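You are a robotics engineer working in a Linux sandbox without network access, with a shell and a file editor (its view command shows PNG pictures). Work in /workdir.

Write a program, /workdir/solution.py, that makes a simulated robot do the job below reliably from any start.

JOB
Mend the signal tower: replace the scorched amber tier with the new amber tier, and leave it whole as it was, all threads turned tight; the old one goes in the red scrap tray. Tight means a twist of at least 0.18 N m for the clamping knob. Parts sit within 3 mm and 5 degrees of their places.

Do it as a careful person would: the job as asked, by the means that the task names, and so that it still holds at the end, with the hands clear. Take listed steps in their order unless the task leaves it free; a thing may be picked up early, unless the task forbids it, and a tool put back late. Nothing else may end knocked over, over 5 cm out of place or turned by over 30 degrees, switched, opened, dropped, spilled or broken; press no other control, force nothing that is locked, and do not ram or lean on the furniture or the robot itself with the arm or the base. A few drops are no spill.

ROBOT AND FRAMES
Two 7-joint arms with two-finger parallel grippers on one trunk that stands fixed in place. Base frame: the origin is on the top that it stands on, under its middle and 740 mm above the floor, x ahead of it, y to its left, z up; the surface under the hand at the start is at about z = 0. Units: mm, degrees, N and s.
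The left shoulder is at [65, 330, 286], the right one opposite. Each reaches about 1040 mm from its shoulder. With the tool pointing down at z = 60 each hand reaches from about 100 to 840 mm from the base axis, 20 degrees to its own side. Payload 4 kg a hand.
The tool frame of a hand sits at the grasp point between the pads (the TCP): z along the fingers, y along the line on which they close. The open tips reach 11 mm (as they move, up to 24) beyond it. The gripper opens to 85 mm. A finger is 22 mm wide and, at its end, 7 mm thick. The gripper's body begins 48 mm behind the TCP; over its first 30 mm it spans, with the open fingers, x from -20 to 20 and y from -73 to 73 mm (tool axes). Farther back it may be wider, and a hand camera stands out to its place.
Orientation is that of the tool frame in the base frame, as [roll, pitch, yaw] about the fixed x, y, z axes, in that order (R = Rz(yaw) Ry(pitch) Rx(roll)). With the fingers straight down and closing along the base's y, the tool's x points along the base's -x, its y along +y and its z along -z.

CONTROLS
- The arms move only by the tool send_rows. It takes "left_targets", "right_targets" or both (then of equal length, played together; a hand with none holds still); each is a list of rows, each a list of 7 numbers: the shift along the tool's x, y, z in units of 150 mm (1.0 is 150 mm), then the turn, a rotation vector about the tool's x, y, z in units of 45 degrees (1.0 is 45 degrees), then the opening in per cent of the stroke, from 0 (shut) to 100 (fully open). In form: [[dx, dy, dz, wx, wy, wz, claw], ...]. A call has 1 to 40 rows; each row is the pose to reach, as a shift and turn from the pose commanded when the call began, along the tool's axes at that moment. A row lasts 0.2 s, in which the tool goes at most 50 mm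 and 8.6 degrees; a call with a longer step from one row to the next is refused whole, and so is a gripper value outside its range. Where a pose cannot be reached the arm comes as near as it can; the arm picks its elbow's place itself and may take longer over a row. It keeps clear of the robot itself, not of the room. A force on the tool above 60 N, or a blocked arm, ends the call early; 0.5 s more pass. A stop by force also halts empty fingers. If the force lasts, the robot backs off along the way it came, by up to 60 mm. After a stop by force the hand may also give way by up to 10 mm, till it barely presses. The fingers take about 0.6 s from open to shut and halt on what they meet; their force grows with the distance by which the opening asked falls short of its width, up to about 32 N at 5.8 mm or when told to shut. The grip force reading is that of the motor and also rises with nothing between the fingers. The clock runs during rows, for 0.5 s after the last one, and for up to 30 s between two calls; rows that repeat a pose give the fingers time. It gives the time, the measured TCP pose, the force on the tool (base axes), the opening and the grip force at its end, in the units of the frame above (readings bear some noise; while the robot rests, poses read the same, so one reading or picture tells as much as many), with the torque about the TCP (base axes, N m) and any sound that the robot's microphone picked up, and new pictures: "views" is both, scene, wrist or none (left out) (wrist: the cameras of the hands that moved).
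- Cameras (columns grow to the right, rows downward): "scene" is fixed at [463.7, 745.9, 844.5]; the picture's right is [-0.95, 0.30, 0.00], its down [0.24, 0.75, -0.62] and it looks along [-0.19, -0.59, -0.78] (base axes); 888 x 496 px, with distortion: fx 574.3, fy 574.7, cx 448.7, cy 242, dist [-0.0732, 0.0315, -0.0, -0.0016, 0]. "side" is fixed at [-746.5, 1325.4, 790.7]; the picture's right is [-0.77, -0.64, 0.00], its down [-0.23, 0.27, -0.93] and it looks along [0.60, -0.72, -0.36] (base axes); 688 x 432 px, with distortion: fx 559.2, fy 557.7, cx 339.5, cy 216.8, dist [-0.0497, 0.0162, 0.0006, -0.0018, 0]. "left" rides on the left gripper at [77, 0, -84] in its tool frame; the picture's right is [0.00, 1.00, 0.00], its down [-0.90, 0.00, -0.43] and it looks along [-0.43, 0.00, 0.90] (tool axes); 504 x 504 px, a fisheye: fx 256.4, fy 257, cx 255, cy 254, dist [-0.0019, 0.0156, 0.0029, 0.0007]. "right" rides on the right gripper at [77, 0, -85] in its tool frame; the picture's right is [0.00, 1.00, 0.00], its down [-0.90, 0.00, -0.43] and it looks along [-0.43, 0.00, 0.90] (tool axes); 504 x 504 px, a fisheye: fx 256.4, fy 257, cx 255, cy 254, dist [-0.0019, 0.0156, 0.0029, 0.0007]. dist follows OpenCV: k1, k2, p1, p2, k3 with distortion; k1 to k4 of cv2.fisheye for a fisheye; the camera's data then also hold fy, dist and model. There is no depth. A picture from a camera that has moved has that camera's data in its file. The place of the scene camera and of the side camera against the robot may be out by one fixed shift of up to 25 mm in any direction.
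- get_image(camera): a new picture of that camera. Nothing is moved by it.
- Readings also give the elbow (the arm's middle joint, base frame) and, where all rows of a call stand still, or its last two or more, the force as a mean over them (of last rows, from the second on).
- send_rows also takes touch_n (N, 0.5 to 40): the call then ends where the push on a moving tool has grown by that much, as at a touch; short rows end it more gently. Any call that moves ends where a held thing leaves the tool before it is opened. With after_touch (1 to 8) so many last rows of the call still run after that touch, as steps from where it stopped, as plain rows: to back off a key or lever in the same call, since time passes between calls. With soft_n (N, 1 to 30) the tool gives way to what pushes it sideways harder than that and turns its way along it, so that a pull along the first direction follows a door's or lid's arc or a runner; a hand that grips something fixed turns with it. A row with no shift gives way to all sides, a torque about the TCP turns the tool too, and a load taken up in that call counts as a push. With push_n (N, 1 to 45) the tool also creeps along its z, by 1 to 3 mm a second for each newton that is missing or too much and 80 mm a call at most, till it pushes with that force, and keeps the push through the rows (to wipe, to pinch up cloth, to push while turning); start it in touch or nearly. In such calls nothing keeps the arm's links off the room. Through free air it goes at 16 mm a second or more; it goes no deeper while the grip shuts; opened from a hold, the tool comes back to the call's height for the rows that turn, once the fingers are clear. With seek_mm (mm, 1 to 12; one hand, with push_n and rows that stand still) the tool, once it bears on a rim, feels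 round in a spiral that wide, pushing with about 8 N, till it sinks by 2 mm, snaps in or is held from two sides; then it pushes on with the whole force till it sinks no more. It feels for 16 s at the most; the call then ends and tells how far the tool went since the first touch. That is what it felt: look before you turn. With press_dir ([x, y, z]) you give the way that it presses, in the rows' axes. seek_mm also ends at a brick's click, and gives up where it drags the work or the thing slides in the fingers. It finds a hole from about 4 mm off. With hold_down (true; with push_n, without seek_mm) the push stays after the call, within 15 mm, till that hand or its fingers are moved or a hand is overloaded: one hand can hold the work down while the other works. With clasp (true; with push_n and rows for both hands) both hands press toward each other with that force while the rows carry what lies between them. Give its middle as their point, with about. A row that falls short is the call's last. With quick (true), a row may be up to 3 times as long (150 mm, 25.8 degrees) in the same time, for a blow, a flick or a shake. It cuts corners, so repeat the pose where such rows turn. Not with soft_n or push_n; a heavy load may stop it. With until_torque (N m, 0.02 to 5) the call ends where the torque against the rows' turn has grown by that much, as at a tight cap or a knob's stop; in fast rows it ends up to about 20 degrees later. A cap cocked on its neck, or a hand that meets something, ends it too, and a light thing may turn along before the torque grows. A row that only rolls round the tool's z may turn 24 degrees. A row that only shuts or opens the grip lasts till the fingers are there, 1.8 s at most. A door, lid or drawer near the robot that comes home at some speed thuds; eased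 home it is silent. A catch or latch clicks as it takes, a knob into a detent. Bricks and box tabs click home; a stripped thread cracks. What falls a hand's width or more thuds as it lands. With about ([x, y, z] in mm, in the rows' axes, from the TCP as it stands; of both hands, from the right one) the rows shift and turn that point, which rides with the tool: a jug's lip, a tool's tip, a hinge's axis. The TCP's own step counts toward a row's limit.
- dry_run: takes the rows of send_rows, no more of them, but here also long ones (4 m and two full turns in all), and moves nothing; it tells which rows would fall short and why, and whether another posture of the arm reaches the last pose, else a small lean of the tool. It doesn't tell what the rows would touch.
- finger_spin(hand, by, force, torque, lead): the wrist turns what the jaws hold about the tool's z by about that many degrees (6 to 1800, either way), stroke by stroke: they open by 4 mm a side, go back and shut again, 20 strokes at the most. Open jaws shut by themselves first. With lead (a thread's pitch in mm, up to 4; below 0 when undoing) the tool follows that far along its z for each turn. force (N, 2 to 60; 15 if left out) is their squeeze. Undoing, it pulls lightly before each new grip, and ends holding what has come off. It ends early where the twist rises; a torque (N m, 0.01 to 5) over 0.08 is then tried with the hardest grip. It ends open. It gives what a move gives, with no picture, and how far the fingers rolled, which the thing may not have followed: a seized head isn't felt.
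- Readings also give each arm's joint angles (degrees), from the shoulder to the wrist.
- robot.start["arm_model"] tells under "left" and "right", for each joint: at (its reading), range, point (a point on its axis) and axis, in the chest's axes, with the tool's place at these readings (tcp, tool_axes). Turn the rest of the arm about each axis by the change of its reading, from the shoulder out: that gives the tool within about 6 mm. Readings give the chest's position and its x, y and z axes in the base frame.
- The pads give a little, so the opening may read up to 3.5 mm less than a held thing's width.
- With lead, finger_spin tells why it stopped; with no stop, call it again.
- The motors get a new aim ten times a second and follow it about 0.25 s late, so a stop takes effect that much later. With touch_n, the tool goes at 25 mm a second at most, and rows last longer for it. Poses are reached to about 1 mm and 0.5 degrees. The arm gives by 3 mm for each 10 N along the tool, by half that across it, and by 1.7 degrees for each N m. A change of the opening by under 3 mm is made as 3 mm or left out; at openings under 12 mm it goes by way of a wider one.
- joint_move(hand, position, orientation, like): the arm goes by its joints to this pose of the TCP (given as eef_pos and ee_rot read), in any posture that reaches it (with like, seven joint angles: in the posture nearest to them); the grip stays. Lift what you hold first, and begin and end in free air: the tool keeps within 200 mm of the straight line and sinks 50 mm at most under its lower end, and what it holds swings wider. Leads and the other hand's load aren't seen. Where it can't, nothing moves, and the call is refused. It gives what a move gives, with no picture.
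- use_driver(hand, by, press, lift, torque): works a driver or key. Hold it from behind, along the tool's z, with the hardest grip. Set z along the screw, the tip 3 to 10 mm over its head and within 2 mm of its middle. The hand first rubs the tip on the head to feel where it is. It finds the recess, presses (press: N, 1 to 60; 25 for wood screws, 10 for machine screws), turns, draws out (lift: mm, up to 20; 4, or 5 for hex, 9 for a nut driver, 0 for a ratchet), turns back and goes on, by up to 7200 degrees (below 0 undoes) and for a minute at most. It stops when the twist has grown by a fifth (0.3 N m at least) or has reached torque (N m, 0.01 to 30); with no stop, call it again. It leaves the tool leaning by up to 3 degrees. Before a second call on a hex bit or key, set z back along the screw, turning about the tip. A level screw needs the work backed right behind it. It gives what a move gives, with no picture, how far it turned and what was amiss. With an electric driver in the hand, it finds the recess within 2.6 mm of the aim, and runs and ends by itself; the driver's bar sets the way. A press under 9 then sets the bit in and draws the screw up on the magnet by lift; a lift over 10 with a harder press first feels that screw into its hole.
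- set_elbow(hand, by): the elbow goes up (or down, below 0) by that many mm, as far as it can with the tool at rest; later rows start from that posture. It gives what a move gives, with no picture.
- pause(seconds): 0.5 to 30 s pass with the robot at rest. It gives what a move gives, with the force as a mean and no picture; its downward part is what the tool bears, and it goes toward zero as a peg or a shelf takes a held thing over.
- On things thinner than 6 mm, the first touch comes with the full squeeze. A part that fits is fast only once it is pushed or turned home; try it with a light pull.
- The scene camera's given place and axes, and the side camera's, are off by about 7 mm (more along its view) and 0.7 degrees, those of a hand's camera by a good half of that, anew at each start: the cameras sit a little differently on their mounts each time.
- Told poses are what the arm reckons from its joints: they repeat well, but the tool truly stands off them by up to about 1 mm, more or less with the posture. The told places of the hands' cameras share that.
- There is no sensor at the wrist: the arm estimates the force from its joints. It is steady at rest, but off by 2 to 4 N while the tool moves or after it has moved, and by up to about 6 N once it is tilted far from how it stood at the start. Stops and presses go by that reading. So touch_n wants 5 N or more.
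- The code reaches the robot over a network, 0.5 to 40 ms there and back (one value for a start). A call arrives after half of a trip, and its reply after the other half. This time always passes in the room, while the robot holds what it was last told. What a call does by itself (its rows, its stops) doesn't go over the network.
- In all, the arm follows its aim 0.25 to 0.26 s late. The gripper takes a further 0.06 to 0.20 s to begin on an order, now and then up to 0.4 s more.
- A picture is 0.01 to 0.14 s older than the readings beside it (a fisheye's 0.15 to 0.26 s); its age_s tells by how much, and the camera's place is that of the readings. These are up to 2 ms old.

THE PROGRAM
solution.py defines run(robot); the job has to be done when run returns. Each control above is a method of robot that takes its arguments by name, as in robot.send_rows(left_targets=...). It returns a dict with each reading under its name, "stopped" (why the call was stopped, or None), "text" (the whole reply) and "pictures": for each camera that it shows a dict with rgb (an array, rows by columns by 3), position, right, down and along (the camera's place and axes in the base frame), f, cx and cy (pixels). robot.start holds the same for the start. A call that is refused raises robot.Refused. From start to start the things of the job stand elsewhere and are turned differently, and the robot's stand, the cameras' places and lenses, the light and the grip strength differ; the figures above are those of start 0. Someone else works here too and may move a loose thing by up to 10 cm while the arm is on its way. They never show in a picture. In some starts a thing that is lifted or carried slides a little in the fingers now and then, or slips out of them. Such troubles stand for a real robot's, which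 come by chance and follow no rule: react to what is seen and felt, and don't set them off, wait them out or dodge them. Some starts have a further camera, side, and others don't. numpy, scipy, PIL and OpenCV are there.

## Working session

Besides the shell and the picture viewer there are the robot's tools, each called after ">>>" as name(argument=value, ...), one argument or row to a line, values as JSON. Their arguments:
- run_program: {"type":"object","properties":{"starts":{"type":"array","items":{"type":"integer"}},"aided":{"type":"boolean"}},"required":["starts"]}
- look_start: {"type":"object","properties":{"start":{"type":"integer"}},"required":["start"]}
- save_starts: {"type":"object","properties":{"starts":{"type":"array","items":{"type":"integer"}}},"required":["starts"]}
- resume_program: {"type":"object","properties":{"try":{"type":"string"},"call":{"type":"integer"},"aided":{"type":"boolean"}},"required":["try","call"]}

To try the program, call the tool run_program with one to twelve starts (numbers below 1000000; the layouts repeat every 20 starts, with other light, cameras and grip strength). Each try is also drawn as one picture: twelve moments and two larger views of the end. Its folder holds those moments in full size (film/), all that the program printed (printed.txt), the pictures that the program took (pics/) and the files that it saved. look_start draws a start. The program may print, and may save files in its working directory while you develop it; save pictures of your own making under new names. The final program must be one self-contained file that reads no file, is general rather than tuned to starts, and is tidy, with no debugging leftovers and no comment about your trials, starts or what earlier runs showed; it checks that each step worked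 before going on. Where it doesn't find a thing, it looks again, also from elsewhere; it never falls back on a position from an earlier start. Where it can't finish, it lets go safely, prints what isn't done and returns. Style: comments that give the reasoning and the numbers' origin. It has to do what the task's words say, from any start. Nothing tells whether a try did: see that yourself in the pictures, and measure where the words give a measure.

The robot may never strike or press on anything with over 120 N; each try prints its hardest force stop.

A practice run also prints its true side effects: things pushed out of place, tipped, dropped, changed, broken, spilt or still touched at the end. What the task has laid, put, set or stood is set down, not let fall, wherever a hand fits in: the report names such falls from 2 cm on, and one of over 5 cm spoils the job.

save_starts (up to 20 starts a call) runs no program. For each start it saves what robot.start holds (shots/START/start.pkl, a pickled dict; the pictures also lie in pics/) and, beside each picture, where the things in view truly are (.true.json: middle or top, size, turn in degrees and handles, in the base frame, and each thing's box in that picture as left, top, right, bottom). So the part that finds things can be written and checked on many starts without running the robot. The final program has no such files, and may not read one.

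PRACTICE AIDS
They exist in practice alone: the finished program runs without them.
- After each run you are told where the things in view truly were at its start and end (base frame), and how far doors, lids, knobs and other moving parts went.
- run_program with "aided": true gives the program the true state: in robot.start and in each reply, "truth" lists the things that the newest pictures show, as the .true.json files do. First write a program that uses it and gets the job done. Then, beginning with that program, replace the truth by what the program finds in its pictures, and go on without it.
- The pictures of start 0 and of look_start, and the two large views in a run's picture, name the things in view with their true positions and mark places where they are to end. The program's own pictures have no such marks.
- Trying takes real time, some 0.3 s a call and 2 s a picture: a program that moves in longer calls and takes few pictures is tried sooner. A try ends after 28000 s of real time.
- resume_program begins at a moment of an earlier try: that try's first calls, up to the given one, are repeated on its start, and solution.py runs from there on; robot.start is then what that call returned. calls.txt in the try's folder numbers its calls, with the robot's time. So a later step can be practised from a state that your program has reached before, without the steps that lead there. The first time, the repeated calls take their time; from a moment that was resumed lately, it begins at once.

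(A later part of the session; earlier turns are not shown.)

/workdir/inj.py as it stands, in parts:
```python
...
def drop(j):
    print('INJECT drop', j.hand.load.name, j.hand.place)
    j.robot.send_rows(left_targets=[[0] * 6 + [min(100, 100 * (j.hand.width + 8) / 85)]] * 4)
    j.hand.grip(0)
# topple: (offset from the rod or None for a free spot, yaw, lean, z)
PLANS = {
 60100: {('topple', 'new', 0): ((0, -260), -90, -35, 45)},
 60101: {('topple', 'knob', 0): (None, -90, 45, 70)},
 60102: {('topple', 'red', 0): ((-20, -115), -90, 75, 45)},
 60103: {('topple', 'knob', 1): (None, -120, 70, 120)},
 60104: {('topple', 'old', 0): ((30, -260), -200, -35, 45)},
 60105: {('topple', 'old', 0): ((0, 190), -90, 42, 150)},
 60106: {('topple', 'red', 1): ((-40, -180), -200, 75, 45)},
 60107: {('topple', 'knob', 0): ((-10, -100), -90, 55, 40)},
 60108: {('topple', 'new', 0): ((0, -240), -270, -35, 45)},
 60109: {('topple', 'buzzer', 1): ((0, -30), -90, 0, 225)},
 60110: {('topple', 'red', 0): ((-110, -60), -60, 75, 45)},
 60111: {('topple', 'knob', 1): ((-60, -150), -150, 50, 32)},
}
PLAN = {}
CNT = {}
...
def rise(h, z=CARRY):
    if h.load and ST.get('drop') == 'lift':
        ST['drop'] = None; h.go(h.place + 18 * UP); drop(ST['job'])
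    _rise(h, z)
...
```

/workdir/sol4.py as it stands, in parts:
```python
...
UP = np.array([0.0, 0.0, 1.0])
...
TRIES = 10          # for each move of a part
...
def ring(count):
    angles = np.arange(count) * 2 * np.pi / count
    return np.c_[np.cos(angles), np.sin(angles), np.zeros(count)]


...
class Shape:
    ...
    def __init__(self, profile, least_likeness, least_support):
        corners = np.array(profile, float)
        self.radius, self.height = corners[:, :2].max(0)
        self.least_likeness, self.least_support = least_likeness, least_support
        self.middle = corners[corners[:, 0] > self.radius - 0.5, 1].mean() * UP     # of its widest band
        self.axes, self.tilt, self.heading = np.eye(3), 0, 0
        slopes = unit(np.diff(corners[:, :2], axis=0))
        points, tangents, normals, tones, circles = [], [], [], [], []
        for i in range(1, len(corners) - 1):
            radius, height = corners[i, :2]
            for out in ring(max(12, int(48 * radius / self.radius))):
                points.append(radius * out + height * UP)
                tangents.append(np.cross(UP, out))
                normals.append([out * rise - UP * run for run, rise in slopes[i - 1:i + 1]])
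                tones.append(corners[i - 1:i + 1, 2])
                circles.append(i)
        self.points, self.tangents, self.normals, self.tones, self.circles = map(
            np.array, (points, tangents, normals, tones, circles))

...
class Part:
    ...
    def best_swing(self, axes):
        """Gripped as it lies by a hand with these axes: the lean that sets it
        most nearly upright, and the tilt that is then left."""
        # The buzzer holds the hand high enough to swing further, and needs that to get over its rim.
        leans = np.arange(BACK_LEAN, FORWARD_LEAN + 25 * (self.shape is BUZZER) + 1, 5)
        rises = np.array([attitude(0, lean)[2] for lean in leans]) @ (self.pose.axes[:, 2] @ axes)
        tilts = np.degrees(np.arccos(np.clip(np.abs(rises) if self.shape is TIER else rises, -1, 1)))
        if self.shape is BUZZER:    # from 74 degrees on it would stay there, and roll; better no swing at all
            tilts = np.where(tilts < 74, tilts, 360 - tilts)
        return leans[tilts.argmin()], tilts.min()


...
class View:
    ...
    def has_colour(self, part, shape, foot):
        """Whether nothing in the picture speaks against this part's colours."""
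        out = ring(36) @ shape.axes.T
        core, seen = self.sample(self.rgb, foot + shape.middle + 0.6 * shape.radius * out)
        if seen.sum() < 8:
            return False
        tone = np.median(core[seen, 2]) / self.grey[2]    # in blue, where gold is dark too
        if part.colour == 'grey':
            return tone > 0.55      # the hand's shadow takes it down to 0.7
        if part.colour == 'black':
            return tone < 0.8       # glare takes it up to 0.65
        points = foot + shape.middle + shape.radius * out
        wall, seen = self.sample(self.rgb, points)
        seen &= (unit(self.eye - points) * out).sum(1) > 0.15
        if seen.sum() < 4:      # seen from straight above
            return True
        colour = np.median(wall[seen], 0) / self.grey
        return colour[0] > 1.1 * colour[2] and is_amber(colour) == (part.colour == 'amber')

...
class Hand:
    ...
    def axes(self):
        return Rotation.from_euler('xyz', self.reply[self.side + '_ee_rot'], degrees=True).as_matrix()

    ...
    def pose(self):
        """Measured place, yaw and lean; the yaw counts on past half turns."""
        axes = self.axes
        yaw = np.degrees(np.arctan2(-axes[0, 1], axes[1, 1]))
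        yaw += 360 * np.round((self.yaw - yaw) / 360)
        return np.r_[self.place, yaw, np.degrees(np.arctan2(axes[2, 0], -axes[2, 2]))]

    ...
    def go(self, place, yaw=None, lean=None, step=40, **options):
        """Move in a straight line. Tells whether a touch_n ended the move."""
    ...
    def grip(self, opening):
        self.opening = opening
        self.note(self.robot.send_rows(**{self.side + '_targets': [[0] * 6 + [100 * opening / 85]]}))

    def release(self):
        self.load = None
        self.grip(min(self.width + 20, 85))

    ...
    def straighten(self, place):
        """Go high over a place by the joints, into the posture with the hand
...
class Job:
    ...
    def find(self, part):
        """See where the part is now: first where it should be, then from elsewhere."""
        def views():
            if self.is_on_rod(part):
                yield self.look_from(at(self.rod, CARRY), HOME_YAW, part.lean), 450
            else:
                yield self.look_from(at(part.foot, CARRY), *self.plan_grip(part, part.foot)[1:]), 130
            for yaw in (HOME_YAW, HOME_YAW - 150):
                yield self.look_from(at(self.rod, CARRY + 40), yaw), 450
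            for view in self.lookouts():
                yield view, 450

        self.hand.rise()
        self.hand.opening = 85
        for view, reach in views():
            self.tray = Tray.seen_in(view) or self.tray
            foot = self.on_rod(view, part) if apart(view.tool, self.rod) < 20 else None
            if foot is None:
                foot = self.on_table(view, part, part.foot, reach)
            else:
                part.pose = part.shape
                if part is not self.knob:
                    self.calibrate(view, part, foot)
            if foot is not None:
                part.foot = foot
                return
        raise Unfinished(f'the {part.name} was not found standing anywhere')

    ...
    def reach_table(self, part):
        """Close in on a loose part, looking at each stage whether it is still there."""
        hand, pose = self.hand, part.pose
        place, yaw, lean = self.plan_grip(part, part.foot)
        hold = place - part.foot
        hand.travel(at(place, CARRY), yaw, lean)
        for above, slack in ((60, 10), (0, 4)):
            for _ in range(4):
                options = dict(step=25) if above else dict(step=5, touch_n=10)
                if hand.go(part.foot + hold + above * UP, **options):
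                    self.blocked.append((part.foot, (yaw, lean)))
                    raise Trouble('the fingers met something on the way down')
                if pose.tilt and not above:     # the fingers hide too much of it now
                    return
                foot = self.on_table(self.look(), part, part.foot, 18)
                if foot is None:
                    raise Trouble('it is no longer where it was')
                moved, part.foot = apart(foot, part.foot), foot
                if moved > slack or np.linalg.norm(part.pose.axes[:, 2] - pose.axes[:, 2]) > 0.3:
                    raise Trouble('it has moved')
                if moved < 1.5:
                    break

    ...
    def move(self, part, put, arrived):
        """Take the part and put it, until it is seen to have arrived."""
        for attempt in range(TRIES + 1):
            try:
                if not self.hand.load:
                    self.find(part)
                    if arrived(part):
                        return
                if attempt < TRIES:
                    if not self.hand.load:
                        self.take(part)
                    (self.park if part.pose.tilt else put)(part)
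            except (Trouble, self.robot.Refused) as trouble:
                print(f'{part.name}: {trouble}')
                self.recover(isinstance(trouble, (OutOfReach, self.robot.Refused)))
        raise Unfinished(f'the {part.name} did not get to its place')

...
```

>>> run_program(
  starts=[60100,60101,60102,60103,60104,60105,60106,60107,60108,60109,60110,60111],
  aided=true,
)

```text
start 60100: the program ran to its end; ended at 778 s after 306 calls; force stops 0; side effects: none; picture: runs/038_start60100/film.png
truly, at the start (base frame, mm): green tier middle [365.0, 230.0, 54.0], turned -90.0 degrees; amber tier middle [216.0, 42.0, 18.0], turned 136.0 degrees; red tier middle [365.0, 230.0, 126.0], turned -90.0 degrees; buzzer middle [365.0, 230.0, 152.0], turned -90.0 degrees; clamping knob middle [365.0, 230.0, 172.0], turned -90.0 degrees; scorched amber tier middle [365.0, 230.0, 90.0], turned -90.0 degrees; red scrap tray top [365.0, 420.0, 4.0], turned -90.0 degrees; tower leaflet middle [588.0, 188.0, 133.0], turned -80.0 degrees; blue plug middle [232.0, -115.0, 6.0], turned 179.0 degrees; red plug middle [308.0, -155.0, 6.0], turned 179.0 degrees; black plug middle [346.0, -225.0, 6.0], turned 179.0 degrees
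truly, at the end (base frame, mm): green tier middle [365.0, 229.0, 54.0], turned -88.0 degrees; amber tier middle [365.0, 230.0, 90.0], turned 135.0 degrees; red tier middle [366.0, 230.0, 126.0], turned -90.0 degrees; buzzer middle [366.0, 230.0, 152.0], turned -102.0 degrees; clamping knob middle [365.0, 230.0, 172.0], turned -29.0 degrees; scorched amber tier middle [365.0, 419.0, 22.0], turned -64.0 degrees; red scrap tray top [365.0, 420.0, 4.0], turned -90.0 degrees; tower leaflet middle [588.0, 188.0, 133.0], turned -80.0 degrees; scrap tray middle [365.0, 420.0, 15.0], turned -90.0 degrees
INJECT at [365.7 -59.8  45. ] -90 -35
INJECT drop new amber tier [365.3 -60.5  43.8]
The knob resists with 0.65 N m.
The tower is mended, and the scorched tier is in the tray.

start 60101: the program ran to its end; ended at 908 s after 451 calls; force stops 0; side effects: none; picture: runs/038_start60101/film.png
truly, at the start (base frame, mm): green tier middle [365.0, 230.0, 54.0], turned -90.0 degrees; amber tier middle [258.0, 121.0, 18.0], turned 45.0 degrees; red tier middle [365.0, 230.0, 126.0], turned -90.0 degrees; buzzer middle [365.0, 230.0, 152.0], turned -90.0 degrees; clamping knob middle [365.0, 230.0, 172.0], turned -90.0 degrees; scorched amber tier middle [365.0, 230.0, 90.0], turned -90.0 degrees; red scrap tray top [365.0, 420.0, 4.0], turned -90.0 degrees; tower leaflet middle [613.0, 257.0, 133.0], turned -82.0 degrees; scrap tray middle [365.0, 420.0, 15.0], turned -90.0 degrees
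truly, at the end (base frame, mm): green tier middle [365.0, 230.0, 54.0], turned -90.0 degrees; amber tier middle [365.0, 230.0, 90.0], turned 45.0 degrees; red tier middle [366.0, 230.0, 126.0], turned -91.0 degrees; buzzer middle [366.0, 230.0, 152.0], turned -90.0 degrees; clamping knob middle [371.0, 15.0, 13.0], turned -80.0 degrees; scorched amber tier middle [363.0, 420.0, 22.0], turned -60.0 degrees; red scrap tray top [365.0, 420.0, 4.0], turned -90.0 degrees; red plug middle [308.0, -155.0, 6.0], turned 179.0 degrees; blue plug middle [232.0, -115.0, 6.0], turned 179.0 degrees; black plug middle [346.0, -225.0, 6.0], turned 179.0 degrees; tower leaflet middle [613.0, 257.0, 133.0], turned -82.0 degrees; yellow plug middle [270.0, -240.0, 6.0], turned 179.0 degrees
INJECT at [415.  95.  70.] -90 45
INJECT drop clamping knob [414.   93.4  70.8]
clamping knob: it is not between the fingers
Stopped: the clamping knob did not get to its place. Not done: screw the knob tight.

start 60102: the program ran to its end; ended at 724 s after 289 calls; force stops 0; side effects: none; picture: runs/038_start60102/film.png
truly, at the start (base frame, mm): green tier middle [365.0, 180.0, 54.0], turned -90.0 degrees; amber tier middle [253.0, 61.0, 18.0], turned 160.0 degrees; red tier middle [365.0, 180.0, 126.0], turned -90.0 degrees; buzzer middle [365.0, 180.0, 152.0], turned -90.0 degrees; clamping knob middle [365.0, 180.0, 172.0], turned -90.0 degrees; scorched amber tier middle [365.0, 180.0, 90.0], turned -90.0 degrees; red scrap tray top [365.0, 370.0, 4.0], turned -90.0 degrees; scrap tray middle [365.0, 370.0, 15.0], turned -90.0 degrees
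truly, at the end (base frame, mm): green tier middle [365.0, 180.0, 54.0], turned -90.0 degrees; amber tier middle [365.0, 180.0, 90.0], turned 160.0 degrees; red tier middle [366.0, 180.0, 126.0], turned -85.0 degrees; buzzer middle [364.0, 180.0, 152.0], turned -89.0 degrees; clamping knob middle [365.0, 180.0, 172.0], turned -22.0 degrees; scorched amber tier middle [365.0, 370.0, 22.0], turned -60.0 degrees; red scrap tray top [365.0, 370.0, 4.0], turned -90.0 degrees; tower leaflet middle [617.0, 283.0, 133.0], turned -101.0 degrees; scrap tray middle [365.0, 370.0, 15.0], turned -90.0 degrees
red tier: no grip is in reach
The knob resists with 0.57 N m.
The tower is mended, and the scorched tier is in the tray.

start 60103: the program ran to its end; ended at 877 s after 458 calls; force stops 0; side effects: none; picture: runs/038_start60103/film.png
truly, at the start (base frame, mm): green tier middle [365.0, 280.0, 54.0], turned -90.0 degrees; amber tier middle [410.0, 139.0, 18.0], turned -81.0 degrees; red tier middle [365.0, 280.0, 126.0], turned -90.0 degrees; buzzer middle [365.0, 280.0, 152.0], turned -90.0 degrees; clamping knob middle [365.0, 280.0, 172.0], turned -90.0 degrees; scorched amber tier middle [365.0, 280.0, 90.0], turned -90.0 degrees; red scrap tray top [365.0, 470.0, 4.0], turned -90.0 degrees; red plug middle [308.0, -105.0, 6.0], turned 180.0 degrees; scrap tray middle [365.0, 470.0, 15.0], turned -90.0 degrees
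truly, at the end (base frame, mm): green tier middle [365.0, 280.0, 54.0], turned -90.0 degrees; amber tier middle [366.0, 280.0, 90.0], turned -81.0 degrees; red tier middle [364.0, 281.0, 126.0], turned -90.0 degrees; buzzer middle [365.0, 280.0, 152.0], turned -90.0 degrees; clamping knob middle [407.0, 50.0, 16.0], turned -19.0 degrees; scorched amber tier middle [364.0, 471.0, 22.0], turned -60.0 degrees; red scrap tray top [365.0, 470.0, 4.0], turned -90.0 degrees; red plug middle [308.0, -105.0, 6.0], turned 180.0 degrees; blue plug middle [232.0, -65.0, 6.0], turned 180.0 degrees; black plug middle [346.0, -175.0, 6.0], turned 180.0 degrees; tower leaflet middle [667.0, 308.0, 133.0], turned -92.0 degrees; yellow plug middle [270.0, -190.0, 6.0], turned 180.0 degrees
INJECT drop clamping knob [414.6 145.4 120.1]
clamping knob: it is not between the fingers
Stopped: the clamping knob did not get to its place. Not done: screw the knob tight.

start 60104: the program ran to its end; ended at 818 s after 333 calls; force stops 0; side effects: none; picture: runs/038_start60104/film.png
truly, at the start (base frame, mm): green tier middle [365.0, 180.0, 54.0], turned -90.0 degrees; amber tier middle [296.0, 18.0, 18.0], turned -119.0 degrees; red tier middle [365.0, 180.0, 126.0], turned -90.0 degrees; buzzer middle [365.0, 180.0, 152.0], turned -90.0 degrees; clamping knob middle [365.0, 180.0, 172.0], turned -90.0 degrees; scorched amber tier middle [365.0, 180.0, 90.0], turned -90.0 degrees; red scrap tray top [365.0, 370.0, 4.0], turned -90.0 degrees; scrap tray middle [365.0, 370.0, 15.0], turned -90.0 degrees
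truly, at the end (base frame, mm): green tier middle [364.0, 180.0, 54.0], turned -90.0 degrees; amber tier middle [366.0, 180.0, 90.0], turned -114.0 degrees; red tier middle [365.0, 180.0, 126.0], turned -116.0 degrees; buzzer middle [366.0, 180.0, 152.0], turned -82.0 degrees; clamping knob middle [365.0, 180.0, 172.0], turned -21.0 degrees; scorched amber tier middle [364.0, 369.0, 22.0], turned -96.0 degrees; red scrap tray top [365.0, 370.0, 4.0], turned -90.0 degrees; tower leaflet middle [571.0, 283.0, 133.0], turned -90.0 degrees; scrap tray middle [365.0, 370.0, 15.0], turned -90.0 degrees
INJECT at [394.5 -79.5  45. ] -190 -35
INJECT drop scorched amber tier [393.8 -79.4  44. ]
red tier: it is not between the fingers
buzzer: it is no longer where it was
The knob resists with 0.50 N m.
The tower is mended, and the scorched tier is in the tray.

start 60105: the program ran to its end; ended at 742 s after 273 calls; force stops 0; side effects: st burnt was dropped, not set down; picture: runs/038_start60105/film.png
truly, at the start (base frame, mm): green tier middle [365.0, 180.0, 54.0], turned -90.0 degrees; amber tier middle [248.0, 31.0, 18.0], turned -2.0 degrees; red tier middle [365.0, 180.0, 126.0], turned -90.0 degrees; buzzer middle [365.0, 180.0, 152.0], turned -90.0 degrees; clamping knob middle [365.0, 180.0, 172.0], turned -90.0 degrees; scorched amber tier middle [365.0, 180.0, 90.0], turned -90.0 degrees; red scrap tray top [365.0, 370.0, 4.0], turned -90.0 degrees; tower leaflet middle [611.0, 142.0, 133.0], turned -91.0 degrees
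truly, at the end (base frame, mm): green tier middle [364.0, 180.0, 54.0], turned -90.0 degrees; amber tier middle [365.0, 180.0, 90.0], turned -2.0 degrees; red tier middle [365.0, 181.0, 126.0], turned -90.0 degrees; buzzer middle [365.0, 180.0, 152.0], turned -90.0 degrees; clamping knob middle [365.0, 180.0, 172.0], turned -35.0 degrees; scorched amber tier middle [361.0, 363.0, 22.0], turned -88.0 degrees; red scrap tray top [365.0, 370.0, 4.0], turned -90.0 degrees; tower leaflet middle [611.0, 142.0, 133.0], turned -91.0 degrees; scrap tray middle [365.0, 370.0, 15.0], turned -90.0 degrees
INJECT drop scorched amber tier [365.  370.1 150. ]
scorched amber tier: it is not between the fingers
The knob resists with 0.77 N m.
The tower is mended, and the scorched tier is in the tray.

start 60106: the program ran to its end; ended at 954 s after 394 calls; force stops 0; side effects: none; picture: runs/038_start60106/film.png
truly, at the start (base frame, mm): green tier middle [365.0, 180.0, 54.0], turned -90.0 degrees; amber tier middle [447.0, 211.0, 18.0], turned -139.0 degrees; red tier middle [365.0, 180.0, 126.0], turned -90.0 degrees; buzzer middle [365.0, 180.0, 152.0], turned -90.0 degrees; clamping knob middle [365.0, 180.0, 172.0], turned -90.0 degrees; scorched amber tier middle [365.0, 180.0, 90.0], turned -90.0 degrees; red scrap tray top [365.0, 370.0, 4.0], turned -90.0 degrees; tower leaflet middle [623.0, 192.0, 133.0], turned -86.0 degrees
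truly, at the end (base frame, mm): green tier middle [365.0, 180.0, 54.0], turned -90.0 degrees; amber tier middle [365.0, 180.0, 90.0], turned 44.0 degrees; red tier middle [365.0, 180.0, 126.0], turned -164.0 degrees; buzzer middle [365.0, 180.0, 152.0], turned -90.0 degrees; clamping knob middle [365.0, 180.0, 172.0], turned 71.0 degrees; scorched amber tier middle [366.0, 370.0, 22.0], turned -60.0 degrees; red scrap tray top [365.0, 370.0, 4.0], turned -90.0 degrees; tower leaflet middle [623.0, 192.0, 133.0], turned -86.0 degrees; scrap tray middle [365.0, 370.0, 15.0], turned -90.0 degrees
INJECT at [384.6 -60.3  45. ] -210 75
INJECT drop red tier [384.4 -60.5  45. ]
red tier: it is not between the fingers
clamping knob: the arm fell short
The knob resists with 0.56 N m.
The tower is mended, and the scorched tier is in the tray.

start 60107: the program ran to its end; ended at 870 s after 342 calls; force stops 0; side effects: none; picture: runs/038_start60107/film.png
truly, at the start (base frame, mm): green tier middle [365.0, 180.0, 54.0], turned -90.0 degrees; amber tier middle [328.0, 88.0, 18.0], turned -167.0 degrees; red tier middle [365.0, 180.0, 126.0], turned -90.0 degrees; buzzer middle [365.0, 180.0, 152.0], turned -90.0 degrees; clamping knob middle [365.0, 180.0, 172.0], turned -90.0 degrees; scorched amber tier middle [365.0, 180.0, 90.0], turned -90.0 degrees; red scrap tray top [365.0, 370.0, 4.0], turned -90.0 degrees
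truly, at the end (base frame, mm): green tier middle [365.0, 180.0, 54.0], turned -91.0 degrees; amber tier middle [365.0, 180.0, 90.0], turned -167.0 degrees; red tier middle [366.0, 180.0, 126.0], turned -85.0 degrees; buzzer middle [365.0, 180.0, 152.0], turned -100.0 degrees; clamping knob middle [365.0, 180.0, 172.0], turned 35.0 degrees; scorched amber tier middle [364.0, 371.0, 22.0], turned 141.0 degrees; red scrap tray top [365.0, 371.0, 4.0], turned -90.0 degrees; scrap tray middle [365.0, 371.0, 15.0], turned -90.0 degrees; tower leaflet middle [653.0, 232.0, 133.0], turned -98.0 degrees
INJECT at [355.7  19.6  40. ] -90 55
INJECT drop clamping knob [356.5  19.7  39.7]
clamping knob: it is not between the fingers
scorched amber tier: it is not between the fingers
scorched amber tier: it is not between the fingers
The knob resists with 0.40 N m.
The tower is mended, and the scorched tier is in the tray.

start 60108: the program ran to its end; ended at 731 s after 294 calls; force stops 0; side effects: none; picture: runs/038_start60108/film.png
truly, at the start (base frame, mm): green tier middle [365.0, 280.0, 54.0], turned -90.0 degrees; amber tier middle [386.0, 124.0, 18.0], turned 69.0 degrees; red tier middle [365.0, 280.0, 126.0], turned -90.0 degrees; buzzer middle [365.0, 280.0, 152.0], turned -90.0 degrees; clamping knob middle [365.0, 280.0, 172.0], turned -90.0 degrees; scorched amber tier middle [365.0, 280.0, 90.0], turned -90.0 degrees; red scrap tray top [365.0, 470.0, 4.0], turned -90.0 degrees; tower leaflet middle [603.0, 192.0, 133.0], turned -102.0 degrees; scrap tray middle [365.0, 470.0, 15.0], turned -90.0 degrees; red plug middle [308.0, -105.0, 6.0], turned 179.0 degrees; black plug middle [346.0, -175.0, 6.0], turned 179.0 degrees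; blue plug middle [232.0, -65.0, 6.0], turned 179.0 degrees; red tape gun middle [304.0, 804.0, 29.0], turned 10.0 degrees
truly, at the end (base frame, mm): green tier middle [365.0, 280.0, 54.0], turned -90.0 degrees; amber tier middle [365.0, 280.0, 90.0], turned 79.0 degrees; red tier middle [365.0, 281.0, 126.0], turned -90.0 degrees; buzzer middle [365.0, 280.0, 152.0], turned -91.0 degrees; clamping knob middle [365.0, 280.0, 172.0], turned 160.0 degrees; scorched amber tier middle [365.0, 471.0, 22.0], turned -60.0 degrees; red scrap tray top [365.0, 470.0, 4.0], turned -90.0 degrees; tower leaflet middle [603.0, 192.0, 133.0], turned -102.0 degrees; scrap tray middle [365.0, 470.0, 15.0], turned -90.0 degrees
new amber tier: it is no longer where it was
The knob resists with 0.49 N m.
The tower is mended, and the scorched tier is in the tray.

start 60109: the program ran to its end; ended at 763 s after 315 calls; force stops 0; side effects: none; picture: runs/038_start60109/film.png
truly, at the start (base frame, mm): green tier middle [365.0, 180.0, 54.0], turned -90.0 degrees; amber tier middle [365.0, -19.0, 18.0], turned -144.0 degrees; red tier middle [365.0, 180.0, 126.0], turned -90.0 degrees; buzzer middle [365.0, 180.0, 152.0], turned -90.0 degrees; clamping knob middle [365.0, 180.0, 172.0], turned -90.0 degrees; scorched amber tier middle [365.0, 180.0, 90.0], turned -90.0 degrees; red scrap tray top [365.0, 370.0, 4.0], turned -90.0 degrees; scrap tray middle [365.0, 370.0, 15.0], turned -90.0 degrees
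truly, at the end (base frame, mm): green tier middle [366.0, 180.0, 54.0], turned -90.0 degrees; amber tier middle [365.0, 181.0, 90.0], turned -145.0 degrees; red tier middle [365.0, 180.0, 126.0], turned -90.0 degrees; buzzer middle [365.0, 181.0, 152.0], turned 178.0 degrees; clamping knob middle [365.0, 180.0, 172.0], turned 154.0 degrees; scorched amber tier middle [364.0, 370.0, 22.0], turned -60.0 degrees; red scrap tray top [365.0, 370.0, 4.0], turned -90.0 degrees; tower leaflet middle [602.0, 189.0, 133.0], turned -90.0 degrees; scrap tray middle [365.0, 370.0, 15.0], turned -90.0 degrees
INJECT drop buzzer [365.8 149.5 224.7]
buzzer: it is not between the fingers
The knob resists with 0.37 N m.
The tower is mended, and the scorched tier is in the tray.

start 60110: the program ran to its end; ended at 783 s after 286 calls; force stops 0; side effects: none; picture: runs/038_start60110/film.png
truly, at the start (base frame, mm): green tier middle [365.0, 180.0, 54.0], turned -90.0 degrees; amber tier middle [210.0, 34.0, 18.0], turned -38.0 degrees; red tier middle [365.0, 180.0, 126.0], turned -90.0 degrees; buzzer middle [365.0, 180.0, 152.0], turned -90.0 degrees; clamping knob middle [365.0, 180.0, 172.0], turned -90.0 degrees; scorched amber tier middle [365.0, 180.0, 90.0], turned -90.0 degrees; red scrap tray top [365.0, 370.0, 4.0], turned -90.0 degrees; scrap tray middle [365.0, 370.0, 15.0], turned -90.0 degrees; tower leaflet middle [549.0, 58.0, 133.0], turned -89.0 degrees
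truly, at the end (base frame, mm): green tier middle [364.0, 180.0, 54.0], turned -90.0 degrees; amber tier middle [366.0, 180.0, 90.0], turned -42.0 degrees; red tier middle [365.0, 180.0, 126.0], turned -71.0 degrees; buzzer middle [366.0, 180.0, 152.0], turned -75.0 degrees; clamping knob middle [365.0, 180.0, 172.0], turned -22.0 degrees; scorched amber tier middle [367.0, 371.0, 22.0], turned -110.0 degrees; red scrap tray top [365.0, 370.0, 4.0], turned -90.0 degrees; tower leaflet middle [549.0, 58.0, 133.0], turned -89.0 degrees; scrap tray middle [365.0, 370.0, 15.0], turned -90.0 degrees
INJECT at [253.2 119.7  45. ] -70 75
INJECT drop red tier [254.4 120.   44. ]
red tier: something is under it
on the way up: it is not between the fingers
The knob resists with 0.29 N m.
The tower is mended, and the scorched tier is in the tray.

start 60111: the program ran to its end; ended at 744 s after 298 calls; force stops 0; side effects: none; picture: runs/038_start60111/film.png
truly, at the start (base frame, mm): green tier middle [365.0, 180.0, 54.0], turned -90.0 degrees; amber tier middle [404.0, 18.0, 18.0], turned 50.0 degrees; red tier middle [365.0, 180.0, 126.0], turned -90.0 degrees; buzzer middle [365.0, 180.0, 152.0], turned -90.0 degrees; clamping knob middle [365.0, 180.0, 172.0], turned -90.0 degrees; scorched amber tier middle [365.0, 180.0, 90.0], turned -90.0 degrees; red scrap tray top [365.0, 370.0, 4.0], turned -90.0 degrees; scrap tray middle [365.0, 370.0, 15.0], turned -90.0 degrees
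truly, at the end (base frame, mm): green tier middle [365.0, 180.0, 54.0], turned -90.0 degrees; amber tier middle [365.0, 179.0, 90.0], turned 47.0 degrees; red tier middle [365.0, 180.0, 126.0], turned -96.0 degrees; buzzer middle [365.0, 179.0, 152.0], turned -89.0 degrees; clamping knob middle [365.0, 180.0, 172.0], turned -18.0 degrees; scorched amber tier middle [365.0, 370.0, 22.0], turned -60.0 degrees; red scrap tray top [365.0, 370.0, 4.0], turned -90.0 degrees; tower leaflet middle [611.0, 220.0, 133.0], turned -81.0 degrees; scrap tray middle [365.0, 370.0, 15.0], turned -90.0 degrees
clamping knob: it is no longer where it was
The knob resists with 0.58 N m.
The tower is mended, and the scorched tier is in the tray.
```

```bash
cd /workdir; for s in 60101 60103; do echo "== $s"; grep -E "INJECT|dropped\?|swung|^[a-z]|^The|^Stopped|plan clamp|took clamp" runs/038_start$s/log.txt | sed 's/np.float64//g; s/array//g' | cut -c1-150 | sed -n '5,30p'; done
```

```text
== 60101
   plan clampi [415.  95.   0.] [([415.,  95.,  27.]), -110, 0.0]
   dropped? [292s #10] clampi 130 [415.8  46.6   0. ] err [-0.2  0.6 -0.5] TILT 180 180 0 51.0
   dropped? [348s #18] clampi 120 [416.1  46.    0. ] err [ 0.1 -0.  -0.5] TILT 180 180 0 51.0
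   plan clampi [416.1  46.    0. ] [([414.8,  38.4,  30. ]), -100, 50.0]
   dropped? [506s #47] clampi 130 [416.1  46.    0. ] err [ 0.1  0.  -0.5] TILT 180 180 0 51.0
   plan clampi [416.1  46.    0. ] [([414.7,  38.5,  30. ]), -100, 50.0]
   dropped? [516s #48] clampi 18 [416.3  46.2   0. ] err [ 0.3  0.2 -0.5] TILT 180 180 0 51.0
[528s #48] took clamping knob 31.7 [64.5, 50.6, 12.0, 63.8, 25.0, 102.7, -136.3]
[540s #48] swung clamping knob [339.7   9.6  26.3 -70.  -34.8]
   plan clampi [340.  10.   0.] [([340.,  10.,  27.]), -90, 0.0]
   dropped? [547s #49] clampi 130 [341.7 -11.1   0. ] err [ 1.7 -4.1 -3.5] TILT 90 90 288 110.0
   plan clampi [341.7 -11.1   0. ] [([339.9,  -5.7,  30. ]), (-72.09946238513089), -35.0]
   dropped? [556s #50] clampi 18 [341.7 -10.4   0. ] err [ 1.7 -3.4 -3.5] TILT 90 90 289 110.0
[567s #50] took clamping knob 31.9 [22.0, 8.9, -16.4, 126.5, -47.4, 22.3, -104.8]
[579s #50] swung clamping knob [369.5   9.3  23.5 -90.2  49.8]
   plan clampi [370.  10.   0.] [([370.,  10.,  27.]), -90, 0.0]
   dropped? [585s #51] clampi 130 [371.9  16.4   0. ] err [-0.1  0.4 -0.5] TILT 180 180 0 54.0
   plan clampi [371.9  16.4   0. ] [([371.9,   8.8,  30. ]), -90, 50.0]
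   dropped? [594s #52] clampi 18 [371.9  16.3   0. ] err [-0.1  0.3 -0.5] TILT 180 180 0 54.0
[605s #52] took clamping knob 31.9 [65.6, 54.6, 11.5, 55.6, 18.5, 112.4, -144.5]
[618s #52] swung clamping knob [340.   10.1  25.6 -70.1 -35.1]
   plan clampi [340.  10.   0.] [([340.,  10.,  27.]), -90, 0.0]
   dropped? [624s #53] clampi 130 [347.   -9.3   0. ] err [ 2.  -4.3 -3.5] TILT 90 90 288 110.0
   plan clampi [347.   -9.3   0. ] [([345.2,  -3.9,  30. ]), (-71.60052192243444), -35.0]
   dropped? [634s #54] clampi 18 [346.9  -8.5   0. ] err [ 1.9 -3.5 -3.5] TILT 90 90 289 110.0
[645s #54] took clamping knob 31.9 [23.0, 9.1, -13.8, 126.1, -49.1, 23.4, -102.5]
== 60103
   plan clampi [484.  209.9   0. ] [([484. , 209.9,  27. ]), -90, 0.0]
[507s #51] took clamping knob 31.6 [24.9, 22.4, 13.8, 94.7, -6.3, 63.7, -99.6]
INJECT drop clamping knob [414.6 145.4 120.1]
clamping knob: it is not between the fingers
   plan clampi [415. 145.   0.] [([415., 145.,  27.]), -110, 0.0]
   dropped? [521s #52] clampi 130 [400.7 125.5   0. ] err [-0.3 -0.5 -0.5] TILT 180 180 0 31.0
   plan clampi [400.7 125.5   0. ] [([400.7, 117.9,  30. ]), -90, 50.0]
   dropped? [531s #53] clampi 18 [401.3 124.9   0. ] err [ 0.3 -1.1 -0.5] TILT 180 180 0 31.0
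[542s #53] took clamping knob 31.6 [57.3, 44.9, 8.6, 76.2, 24.5, 99.5, -143.7]
[555s #53] swung clamping knob [ 400.2   69.7   26.1 -110.   -35. ]
   plan clampi [400.  70.   0.] [([400.,  70.,  27.]), -90, 0.0]
   dropped? [560s #54] clampi 130 [391.6  50.9   0. ] err [-1.4 -4.1 -3.5] TILT 90 90 252 70.0
   plan clampi [391.6  50.9   0. ] [([393.4,  56.3,  30. ]), (-108.43972275602769), -35.0]
   dropped? [569s #55] clampi 18 [392.3  51.1   0. ] err [-0.7 -3.9 -3.5] TILT 90 90 251 70.0
[580s #55] took clamping knob 31.6 [10.1, 22.6, -6.5, 106.1, -38.4, 59.5, -65.5]
[593s #55] swung clamping knob [369.5  70.1  23.3 -89.9  50. ]
   plan clampi [370.  70.   0.] [([370.,  70.,  27.]), -90, 0.0]
   dropped? [599s #56] clampi 130 [369.2  76.7   0. ] err [-0.8 -0.3 -0.5] TILT 180 180 0 26.0
   plan clampi [369.2  76.7   0. ] [([369.2,  69.1,  30. ]), -90, 50.0]
   dropped? [608s #57] clampi 18 [369.6  76.4   0. ] err [-0.4 -0.6 -0.5] TILT 180 180 0 26.0
[619s #57] took clamping knob 31.6 [65.8, 47.8, 15.8, 70.6, 17.7, 103.3, -143.1]
[632s #57] swung clamping knob [ 400.3   69.6   26.8 -110.2  -35.2]
   plan clampi [400.  70.   0.] [([400.,  70.,  27.]), -90, 0.0]
   dropped? [637s #58] clampi 130 [393.2  49.6   0. ] err [-1.8 -4.4 -3.5] TILT 90 90 247 70.0
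   plan clampi [393.2  49.6   0. ] [([395.5,  54.9,  30. ]), (-113.06618118915796), -35.0]
   dropped? [645s #59] clampi 18 [394.1  50.3   0. ] err [-0.9 -3.7 -3.5] TILT 90 90 250 70.0
```

```bash
cd /workdir; for s in 60100 60104 60106 60107 60109 60110; do echo "== $s"; grep -E "INJECT drop|LOST|dropped\?|swung|^[a-z]" runs/038_start$s/log.txt | grep -v " 18 \[" | sed 's/np.float64//g; s/array//g' | cut -c1-130 | head -12; done
```

```text
== 60100
INJECT drop new amber tier [365.3 -60.5  43.8]
cpu 28.952497072
== 60104
INJECT drop scorched amber tier [393.8 -79.4  44. ]
   LOST red tier from [205.1  65.4 225.5] at [308.7, 139.8, 225.2] 0.0 [0.7, -1.2, -0.8]  [81.1, -337.0, 705.9] left joints allow 
red tier: it is not between the fingers
   dropped? [471s #39] red ti 450 [255.9 102.6   0. ] err [-0.1  0.6  0. ] 0 0 -27.0
buzzer: it is no longer where it was
cpu 73.624161899
== 60106
INJECT drop red tier [384.4 -60.5  45. ]
   LOST red tier from [384.8 -61.3  48.7] at [384.3, -60.1, 94.7] 0.0 [-0.3, -2.3, 1.3]  right_elbow: [77.8, -338.0, 706.1] left j
red tier: it is not between the fingers
   dropped? [502s #39] red ti 450 [373.1 -57.2   0. ] err [ -0.9  -0.2 -10. ] TILT 90 90 343 163.0
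[567s #40] swung red tier [ 370.8  -80.2   29.9 -150.1  -34.7]
   dropped? [574s #41] red ti 130 [361.6 -83.5   0. ] err [-0.4 -0.5  0. ] 0 0 -74.0
clamping knob: the arm fell short
cpu 86.395707867
== 60107
INJECT drop clamping knob [356.5  19.7  39.7]
   LOST clamping knob from [356.5  19.7  39.7] at [356.5, 19.5, 39.7] 0.0 [-0.8, -0.8, -2.9] ripper_width: 85.2 right_grip_force: 
clamping knob: it is not between the fingers
   dropped? [287s #10] clampi 130 [357.4  54.1   0. ] err [ 0.4 -0.9 -0.5] 0 0 117.0
   dropped? [308s #13] clampi 120 [357.2  54.7   0. ] err [ 0.2 -0.3 -0.5] 57 74 117.0
   dropped? [344s #18] clampi 120 [358.   54.2   0. ] err [ 1.  -0.8 -0.5] 57 166 117.0
   LOST scorched amber tier from [366.  179.4 225. ] at [365.4, 350.8, 225.3] 0.0 [0.4, 1.6, -2.1] , -338.0, 706.1] left joints al
scorched amber tier: it is not between the fingers
   dropped? [386s #24] scorch 130 None err None true [228. 259.   0.] 0 0 -75.0
   dropped? [400s #25] scorch 450 [229.1 259.    0. ] err [1.1 0.  0. ] 0 0 -75.0
   LOST scorched amber tier from [229.5 258.5  38.6] at [229.6, 258.9, 132.3] 0.0 [0.6, 0.7, -0.8] ] right_elbow: [79.2, -338.0, 7
scorched amber tier: it is not between the fingers
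== 60109
INJECT drop buzzer [365.8 149.5 224.7]
   LOST buzzer from [365.8 149.5 224.7] at [365.9, 149.5, 224.6] 0.0 [0.4, 1.6, 0.4] pper_width: 85.2 right_grip_force: 0.0 right_
buzzer: it is not between the fingers
   dropped? [500s #46] buzzer 130 [356.4  41.8   0. ] err [ 0.4 -0.2  0. ] 0 0 -51.0
cpu 28.159797024
== 60110
INJECT drop red tier [254.4 120.   44. ]
red tier: something is under it
   LOST red tier from [520.9 362.4  37.7] at [521.7, 362.2, 189.4] 0.0 [1.0, 2.1, -0.7] ight_elbow: [76.0, -337.0, 706.0] left joi
on the way up: it is not between the fingers
   dropped? [368s #23] red ti 130 [516.7 413.5   0. ] err [-2.3 -1.5  0. ] 0 0 19.0
   dropped? [397s #26] red ti 120 [516.9 414.1   0. ] err [-2.1 -0.9  0. ] 0 0 19.0
   dropped? [413s #27] red ti 120 [516.7 414.4   0. ] err [-2.3 -0.6  0. ] 0 0 19.0
   dropped? [476s #36] red ti 130 [516.3 413.9   0. ] err [-2.7 -1.1  0. ] 0 0 19.0
cpu 80.259456427
```

```bash
cd /workdir; grep -B7 -A6 "fell short" runs/038_start60106/log.txt | sed 's/np.float64//g; s/array//g' | cut -c1-170; echo; grep "dropped?.*clampi" runs/038_start60107/log.txt | cut -c1-120; grep -E "^(red|clamp|new|buzz)" -B3 runs/038_start60102/log.txt runs/038_start60111/log.txt | cut -c1-170 | head -12; grep -c . runs/038_start60106/calls.txt
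```

```text
   plan clampi [314.7  44.1   0. ] [([314.7,  44.1,  27. ]), -70, 0.0]
[656s #53] found clamping knob [314.5  44.9   0. ] err [-0.5 -0.1 -0.5] False
   plan clampi [314.5  44.9   0. ] [([314.5,  44.9,  27. ]), -70, 0.0]
[671s #55] took clamping knob 31.6 [22.3, 18.3, -33.0, 104.3, -169.1, -60.7, 10.6]
   hand [673s #56] [364.5 178.1 198.4] err [-0.5  0.1 -1.1] rel [ -0.2  -0.4 -27.4] tilt 0.8 lean 0 w 31.6
   hand [675s #57] [364.9 180.  177.6] err [-0.1 -0.   0.1] rel [ -0.1  -0.3 -27.2] tilt 0.5 lean 0 w 31.6
   go {'step': 5, 'touch_n': 8} to [365.  180.3 183.2] at [364.8 180.4 192.8] F [-0.1, 3.4, 1.5] T [-0.57, 0.0, 0.03] stopped in row 5 (left hand): the force on the too
clamping knob: the arm fell short
   go {'step': 2.5, 'touch_n': 14} to [365.4 180.1 206.5] at [365.4 180.1 192.5] F [4.8, 0.8, 1.2] T [-0.36, 0.08, 0.09] stopped in row 4 (left hand): the force on the to
[705s #58] found clamping knob [365.  180.4 166. ] err [-0.   0.4  0.5] False
   go {'step': 2.5, 'touch_n': 14} to [364.6 180.4 201.5] at [364.7 180.4 187.5] F [-0.4, 0.8, 0.5] T [-0.07, -0.3, 0.1] stopped in row 4 (left hand): the force on the to
   spin 741.8 [365.1 180.  193.8] 31.2 -340.0 it has come off its thread and is still held -39.89982546698621
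[746s #59] took clamping knob 31.2 [38.8, 9.8, 14.7, 112.3, -2.8, 58.2, -162.8]
   hand [749s #60] [364.6 179.1 201.9] err [-0.4 -0.9 -0.6] rel [ -0.2  -0.6 -23.1] tilt 0.8 lean 0 w 31.2

   dropped? [287s #10] clampi 130 [357.4  54.1   0. ] err [ 0.4 -0.9 -0.5] 0 0 117.0
   dropped? [308s #13] clampi 120 [357.2  54.7   0. ] err [ 0.2 -0.3 -0.5] 57 74 117.0
   dropped? [344s #18] clampi 120 [358.   54.2   0. ] err [ 1.  -0.8 -0.5] 57 166 117.0
   dropped? [638s #57] clampi 130 [358.2  54.6   0. ] err [ 1.2 -0.4 -0.5] 0 0 115.0
   dropped? [648s #58] clampi 18 [357.9  54.2   0. ] err [ 0.9 -0.8 -0.5] 0 0 115.0
   dropped? [654s #59] clampi 18 [358.3  54.3   0. ] err [ 1.3 -0.7 -0.5] 0 0 115.0
runs/038_start60102/log.txt-[323s #18] found red tier [364.9 179.  107. ] err [-0.1 -1.  -1. ] False
runs/038_start60102/log.txt-   cal red ti [365.  178.6 107.3] err [-0.  -1.4 -0.7] mount [-0.15, -0.81, 4.54, -0.11, 0.06, -0.28] rod [364.8 179.4]
runs/038_start60102/log.txt-[335s #19] took red tier 56.1 [34.6, 9.8, 9.9, 112.2, -1.9, 58.1, -114.1]
runs/038_start60102/log.txt:red tier: no grip is in reach
--
runs/038_start60111/log.txt-   plan clampi [299.6  50.5   0. ] [array([299.6,  50.5,  27. ]), -80, 0.0]
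runs/038_start60111/log.txt-[509s #51] found clamping knob [300.   49.7   0. ] err [-0.  -0.3 -0.5] False
runs/038_start60111/log.txt-   plan clampi [300.   49.7   0. ] [array([300. ,  49.7,  27. ]), -80, 0.0]
runs/038_start60111/log.txt:clamping knob: it is no longer where it was
394
```

```bash
cd /workdir; python3 - <<'E'
s=open('sol4.py').read()
def rep(a,b,n=1):
    global s
    assert s.count(a)==n,(a,s.count(a))
    s=s.replace(a,b)
rep("self.axes, self.tilt, self.heading = np.eye(3), 0, 0\n","self.axes, self.tilt, self.heading = np.eye(3), 0, 0    # its own axes, as rows\n")
rep("out = ring(36) @ shape.axes.T","out = ring(36) @ shape.axes")
rep("(self.pose.axes[:, 2] @ axes)","(self.pose.axes[2] @ axes)")
rep("np.linalg.norm(part.pose.axes[:, 2] - pose.axes[:, 2]) > 0.3","np.linalg.norm(part.pose.axes[2] - pose.axes[2]) > 0.3")
rep('''        part.pose = part.shape
        hand.release()

    def park''','''        part.pose = part.shape
        hand.release()
        hand.rise()
        hand.straighten(place)      # a swing can leave the wrist turned inside out

    def park''')
rep('''                    self.find(part)
                    if arrived(part):
                        return
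''','''                    self.find(part)
                    # What has only fallen into place is set down properly, unless it eludes the fingers there.
                    if arrived(part) and (not part.dropped or attempt > TRIES - 4):
                        return
''')
open('sol4.py','w').write(s)
s=open('inj.py').read()
s=s.replace('''85)]] * 4)
    j.hand.grip(0)''','''85)]] * 4)
    j.hand.opening = min(85, j.hand.width + 8); j.hand.go(j.hand.place + 60 * UP); j.hand.grip(0)''')
a=s.index("PLANS = {"); b=s.index("PLAN = {}")
s=s[:a]+'''PLANS = {
 60200: {('topple', 'new', 0): ((0, -260), -90, -35, 45)},
 60201: {('topple', 'knob', 0): (None, -90, 45, 70)},
 60202: {('topple', 'red', 0): ((-40, -160), -90, 75, 45)},
 60203: {('topple', 'knob', 1): (None, -120, 70, 120)},
 60204: {('topple', 'old', 0): ((30, -260), -200, -35, 45)},
 60205: {('topple', 'old', 0): ((0, 190), -90, 42, 150)},
 60206: {('topple', 'old', 0): ((-15, 215), -90, 30, 120)},
 60207: {('topple', 'knob', 0): ((-10, -100), -90, 75, 45)},
 60208: {('topple', 'old', 0): ((10, 170), -90, 0, 110)},
 60209: {('topple', 'buzzer', 1): ((0, -33), -90, 0, 225), ('topple', 'buzzer', 0): ((0, -28), -90, 0, 225)},
 60210: {('topple', 'red', 0): ((-110, -60), -60, 75, 45)},
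 60211: {('topple', 'new', 0): ((0, 0), -90, 42, 202), ('topple', 'red', 1): ((0, 0), -90, 0, 204)},
}
'''+s[b:]
open('inj.py','w').write(s)
E
grep -n "axes\[:, 2\]\|\.axes\.T" sol4.py; cat sol4.py dev.py inj.py > solution.py; python3 -c "import solution"; rm -f log.txt
```

```text
(no output)
```

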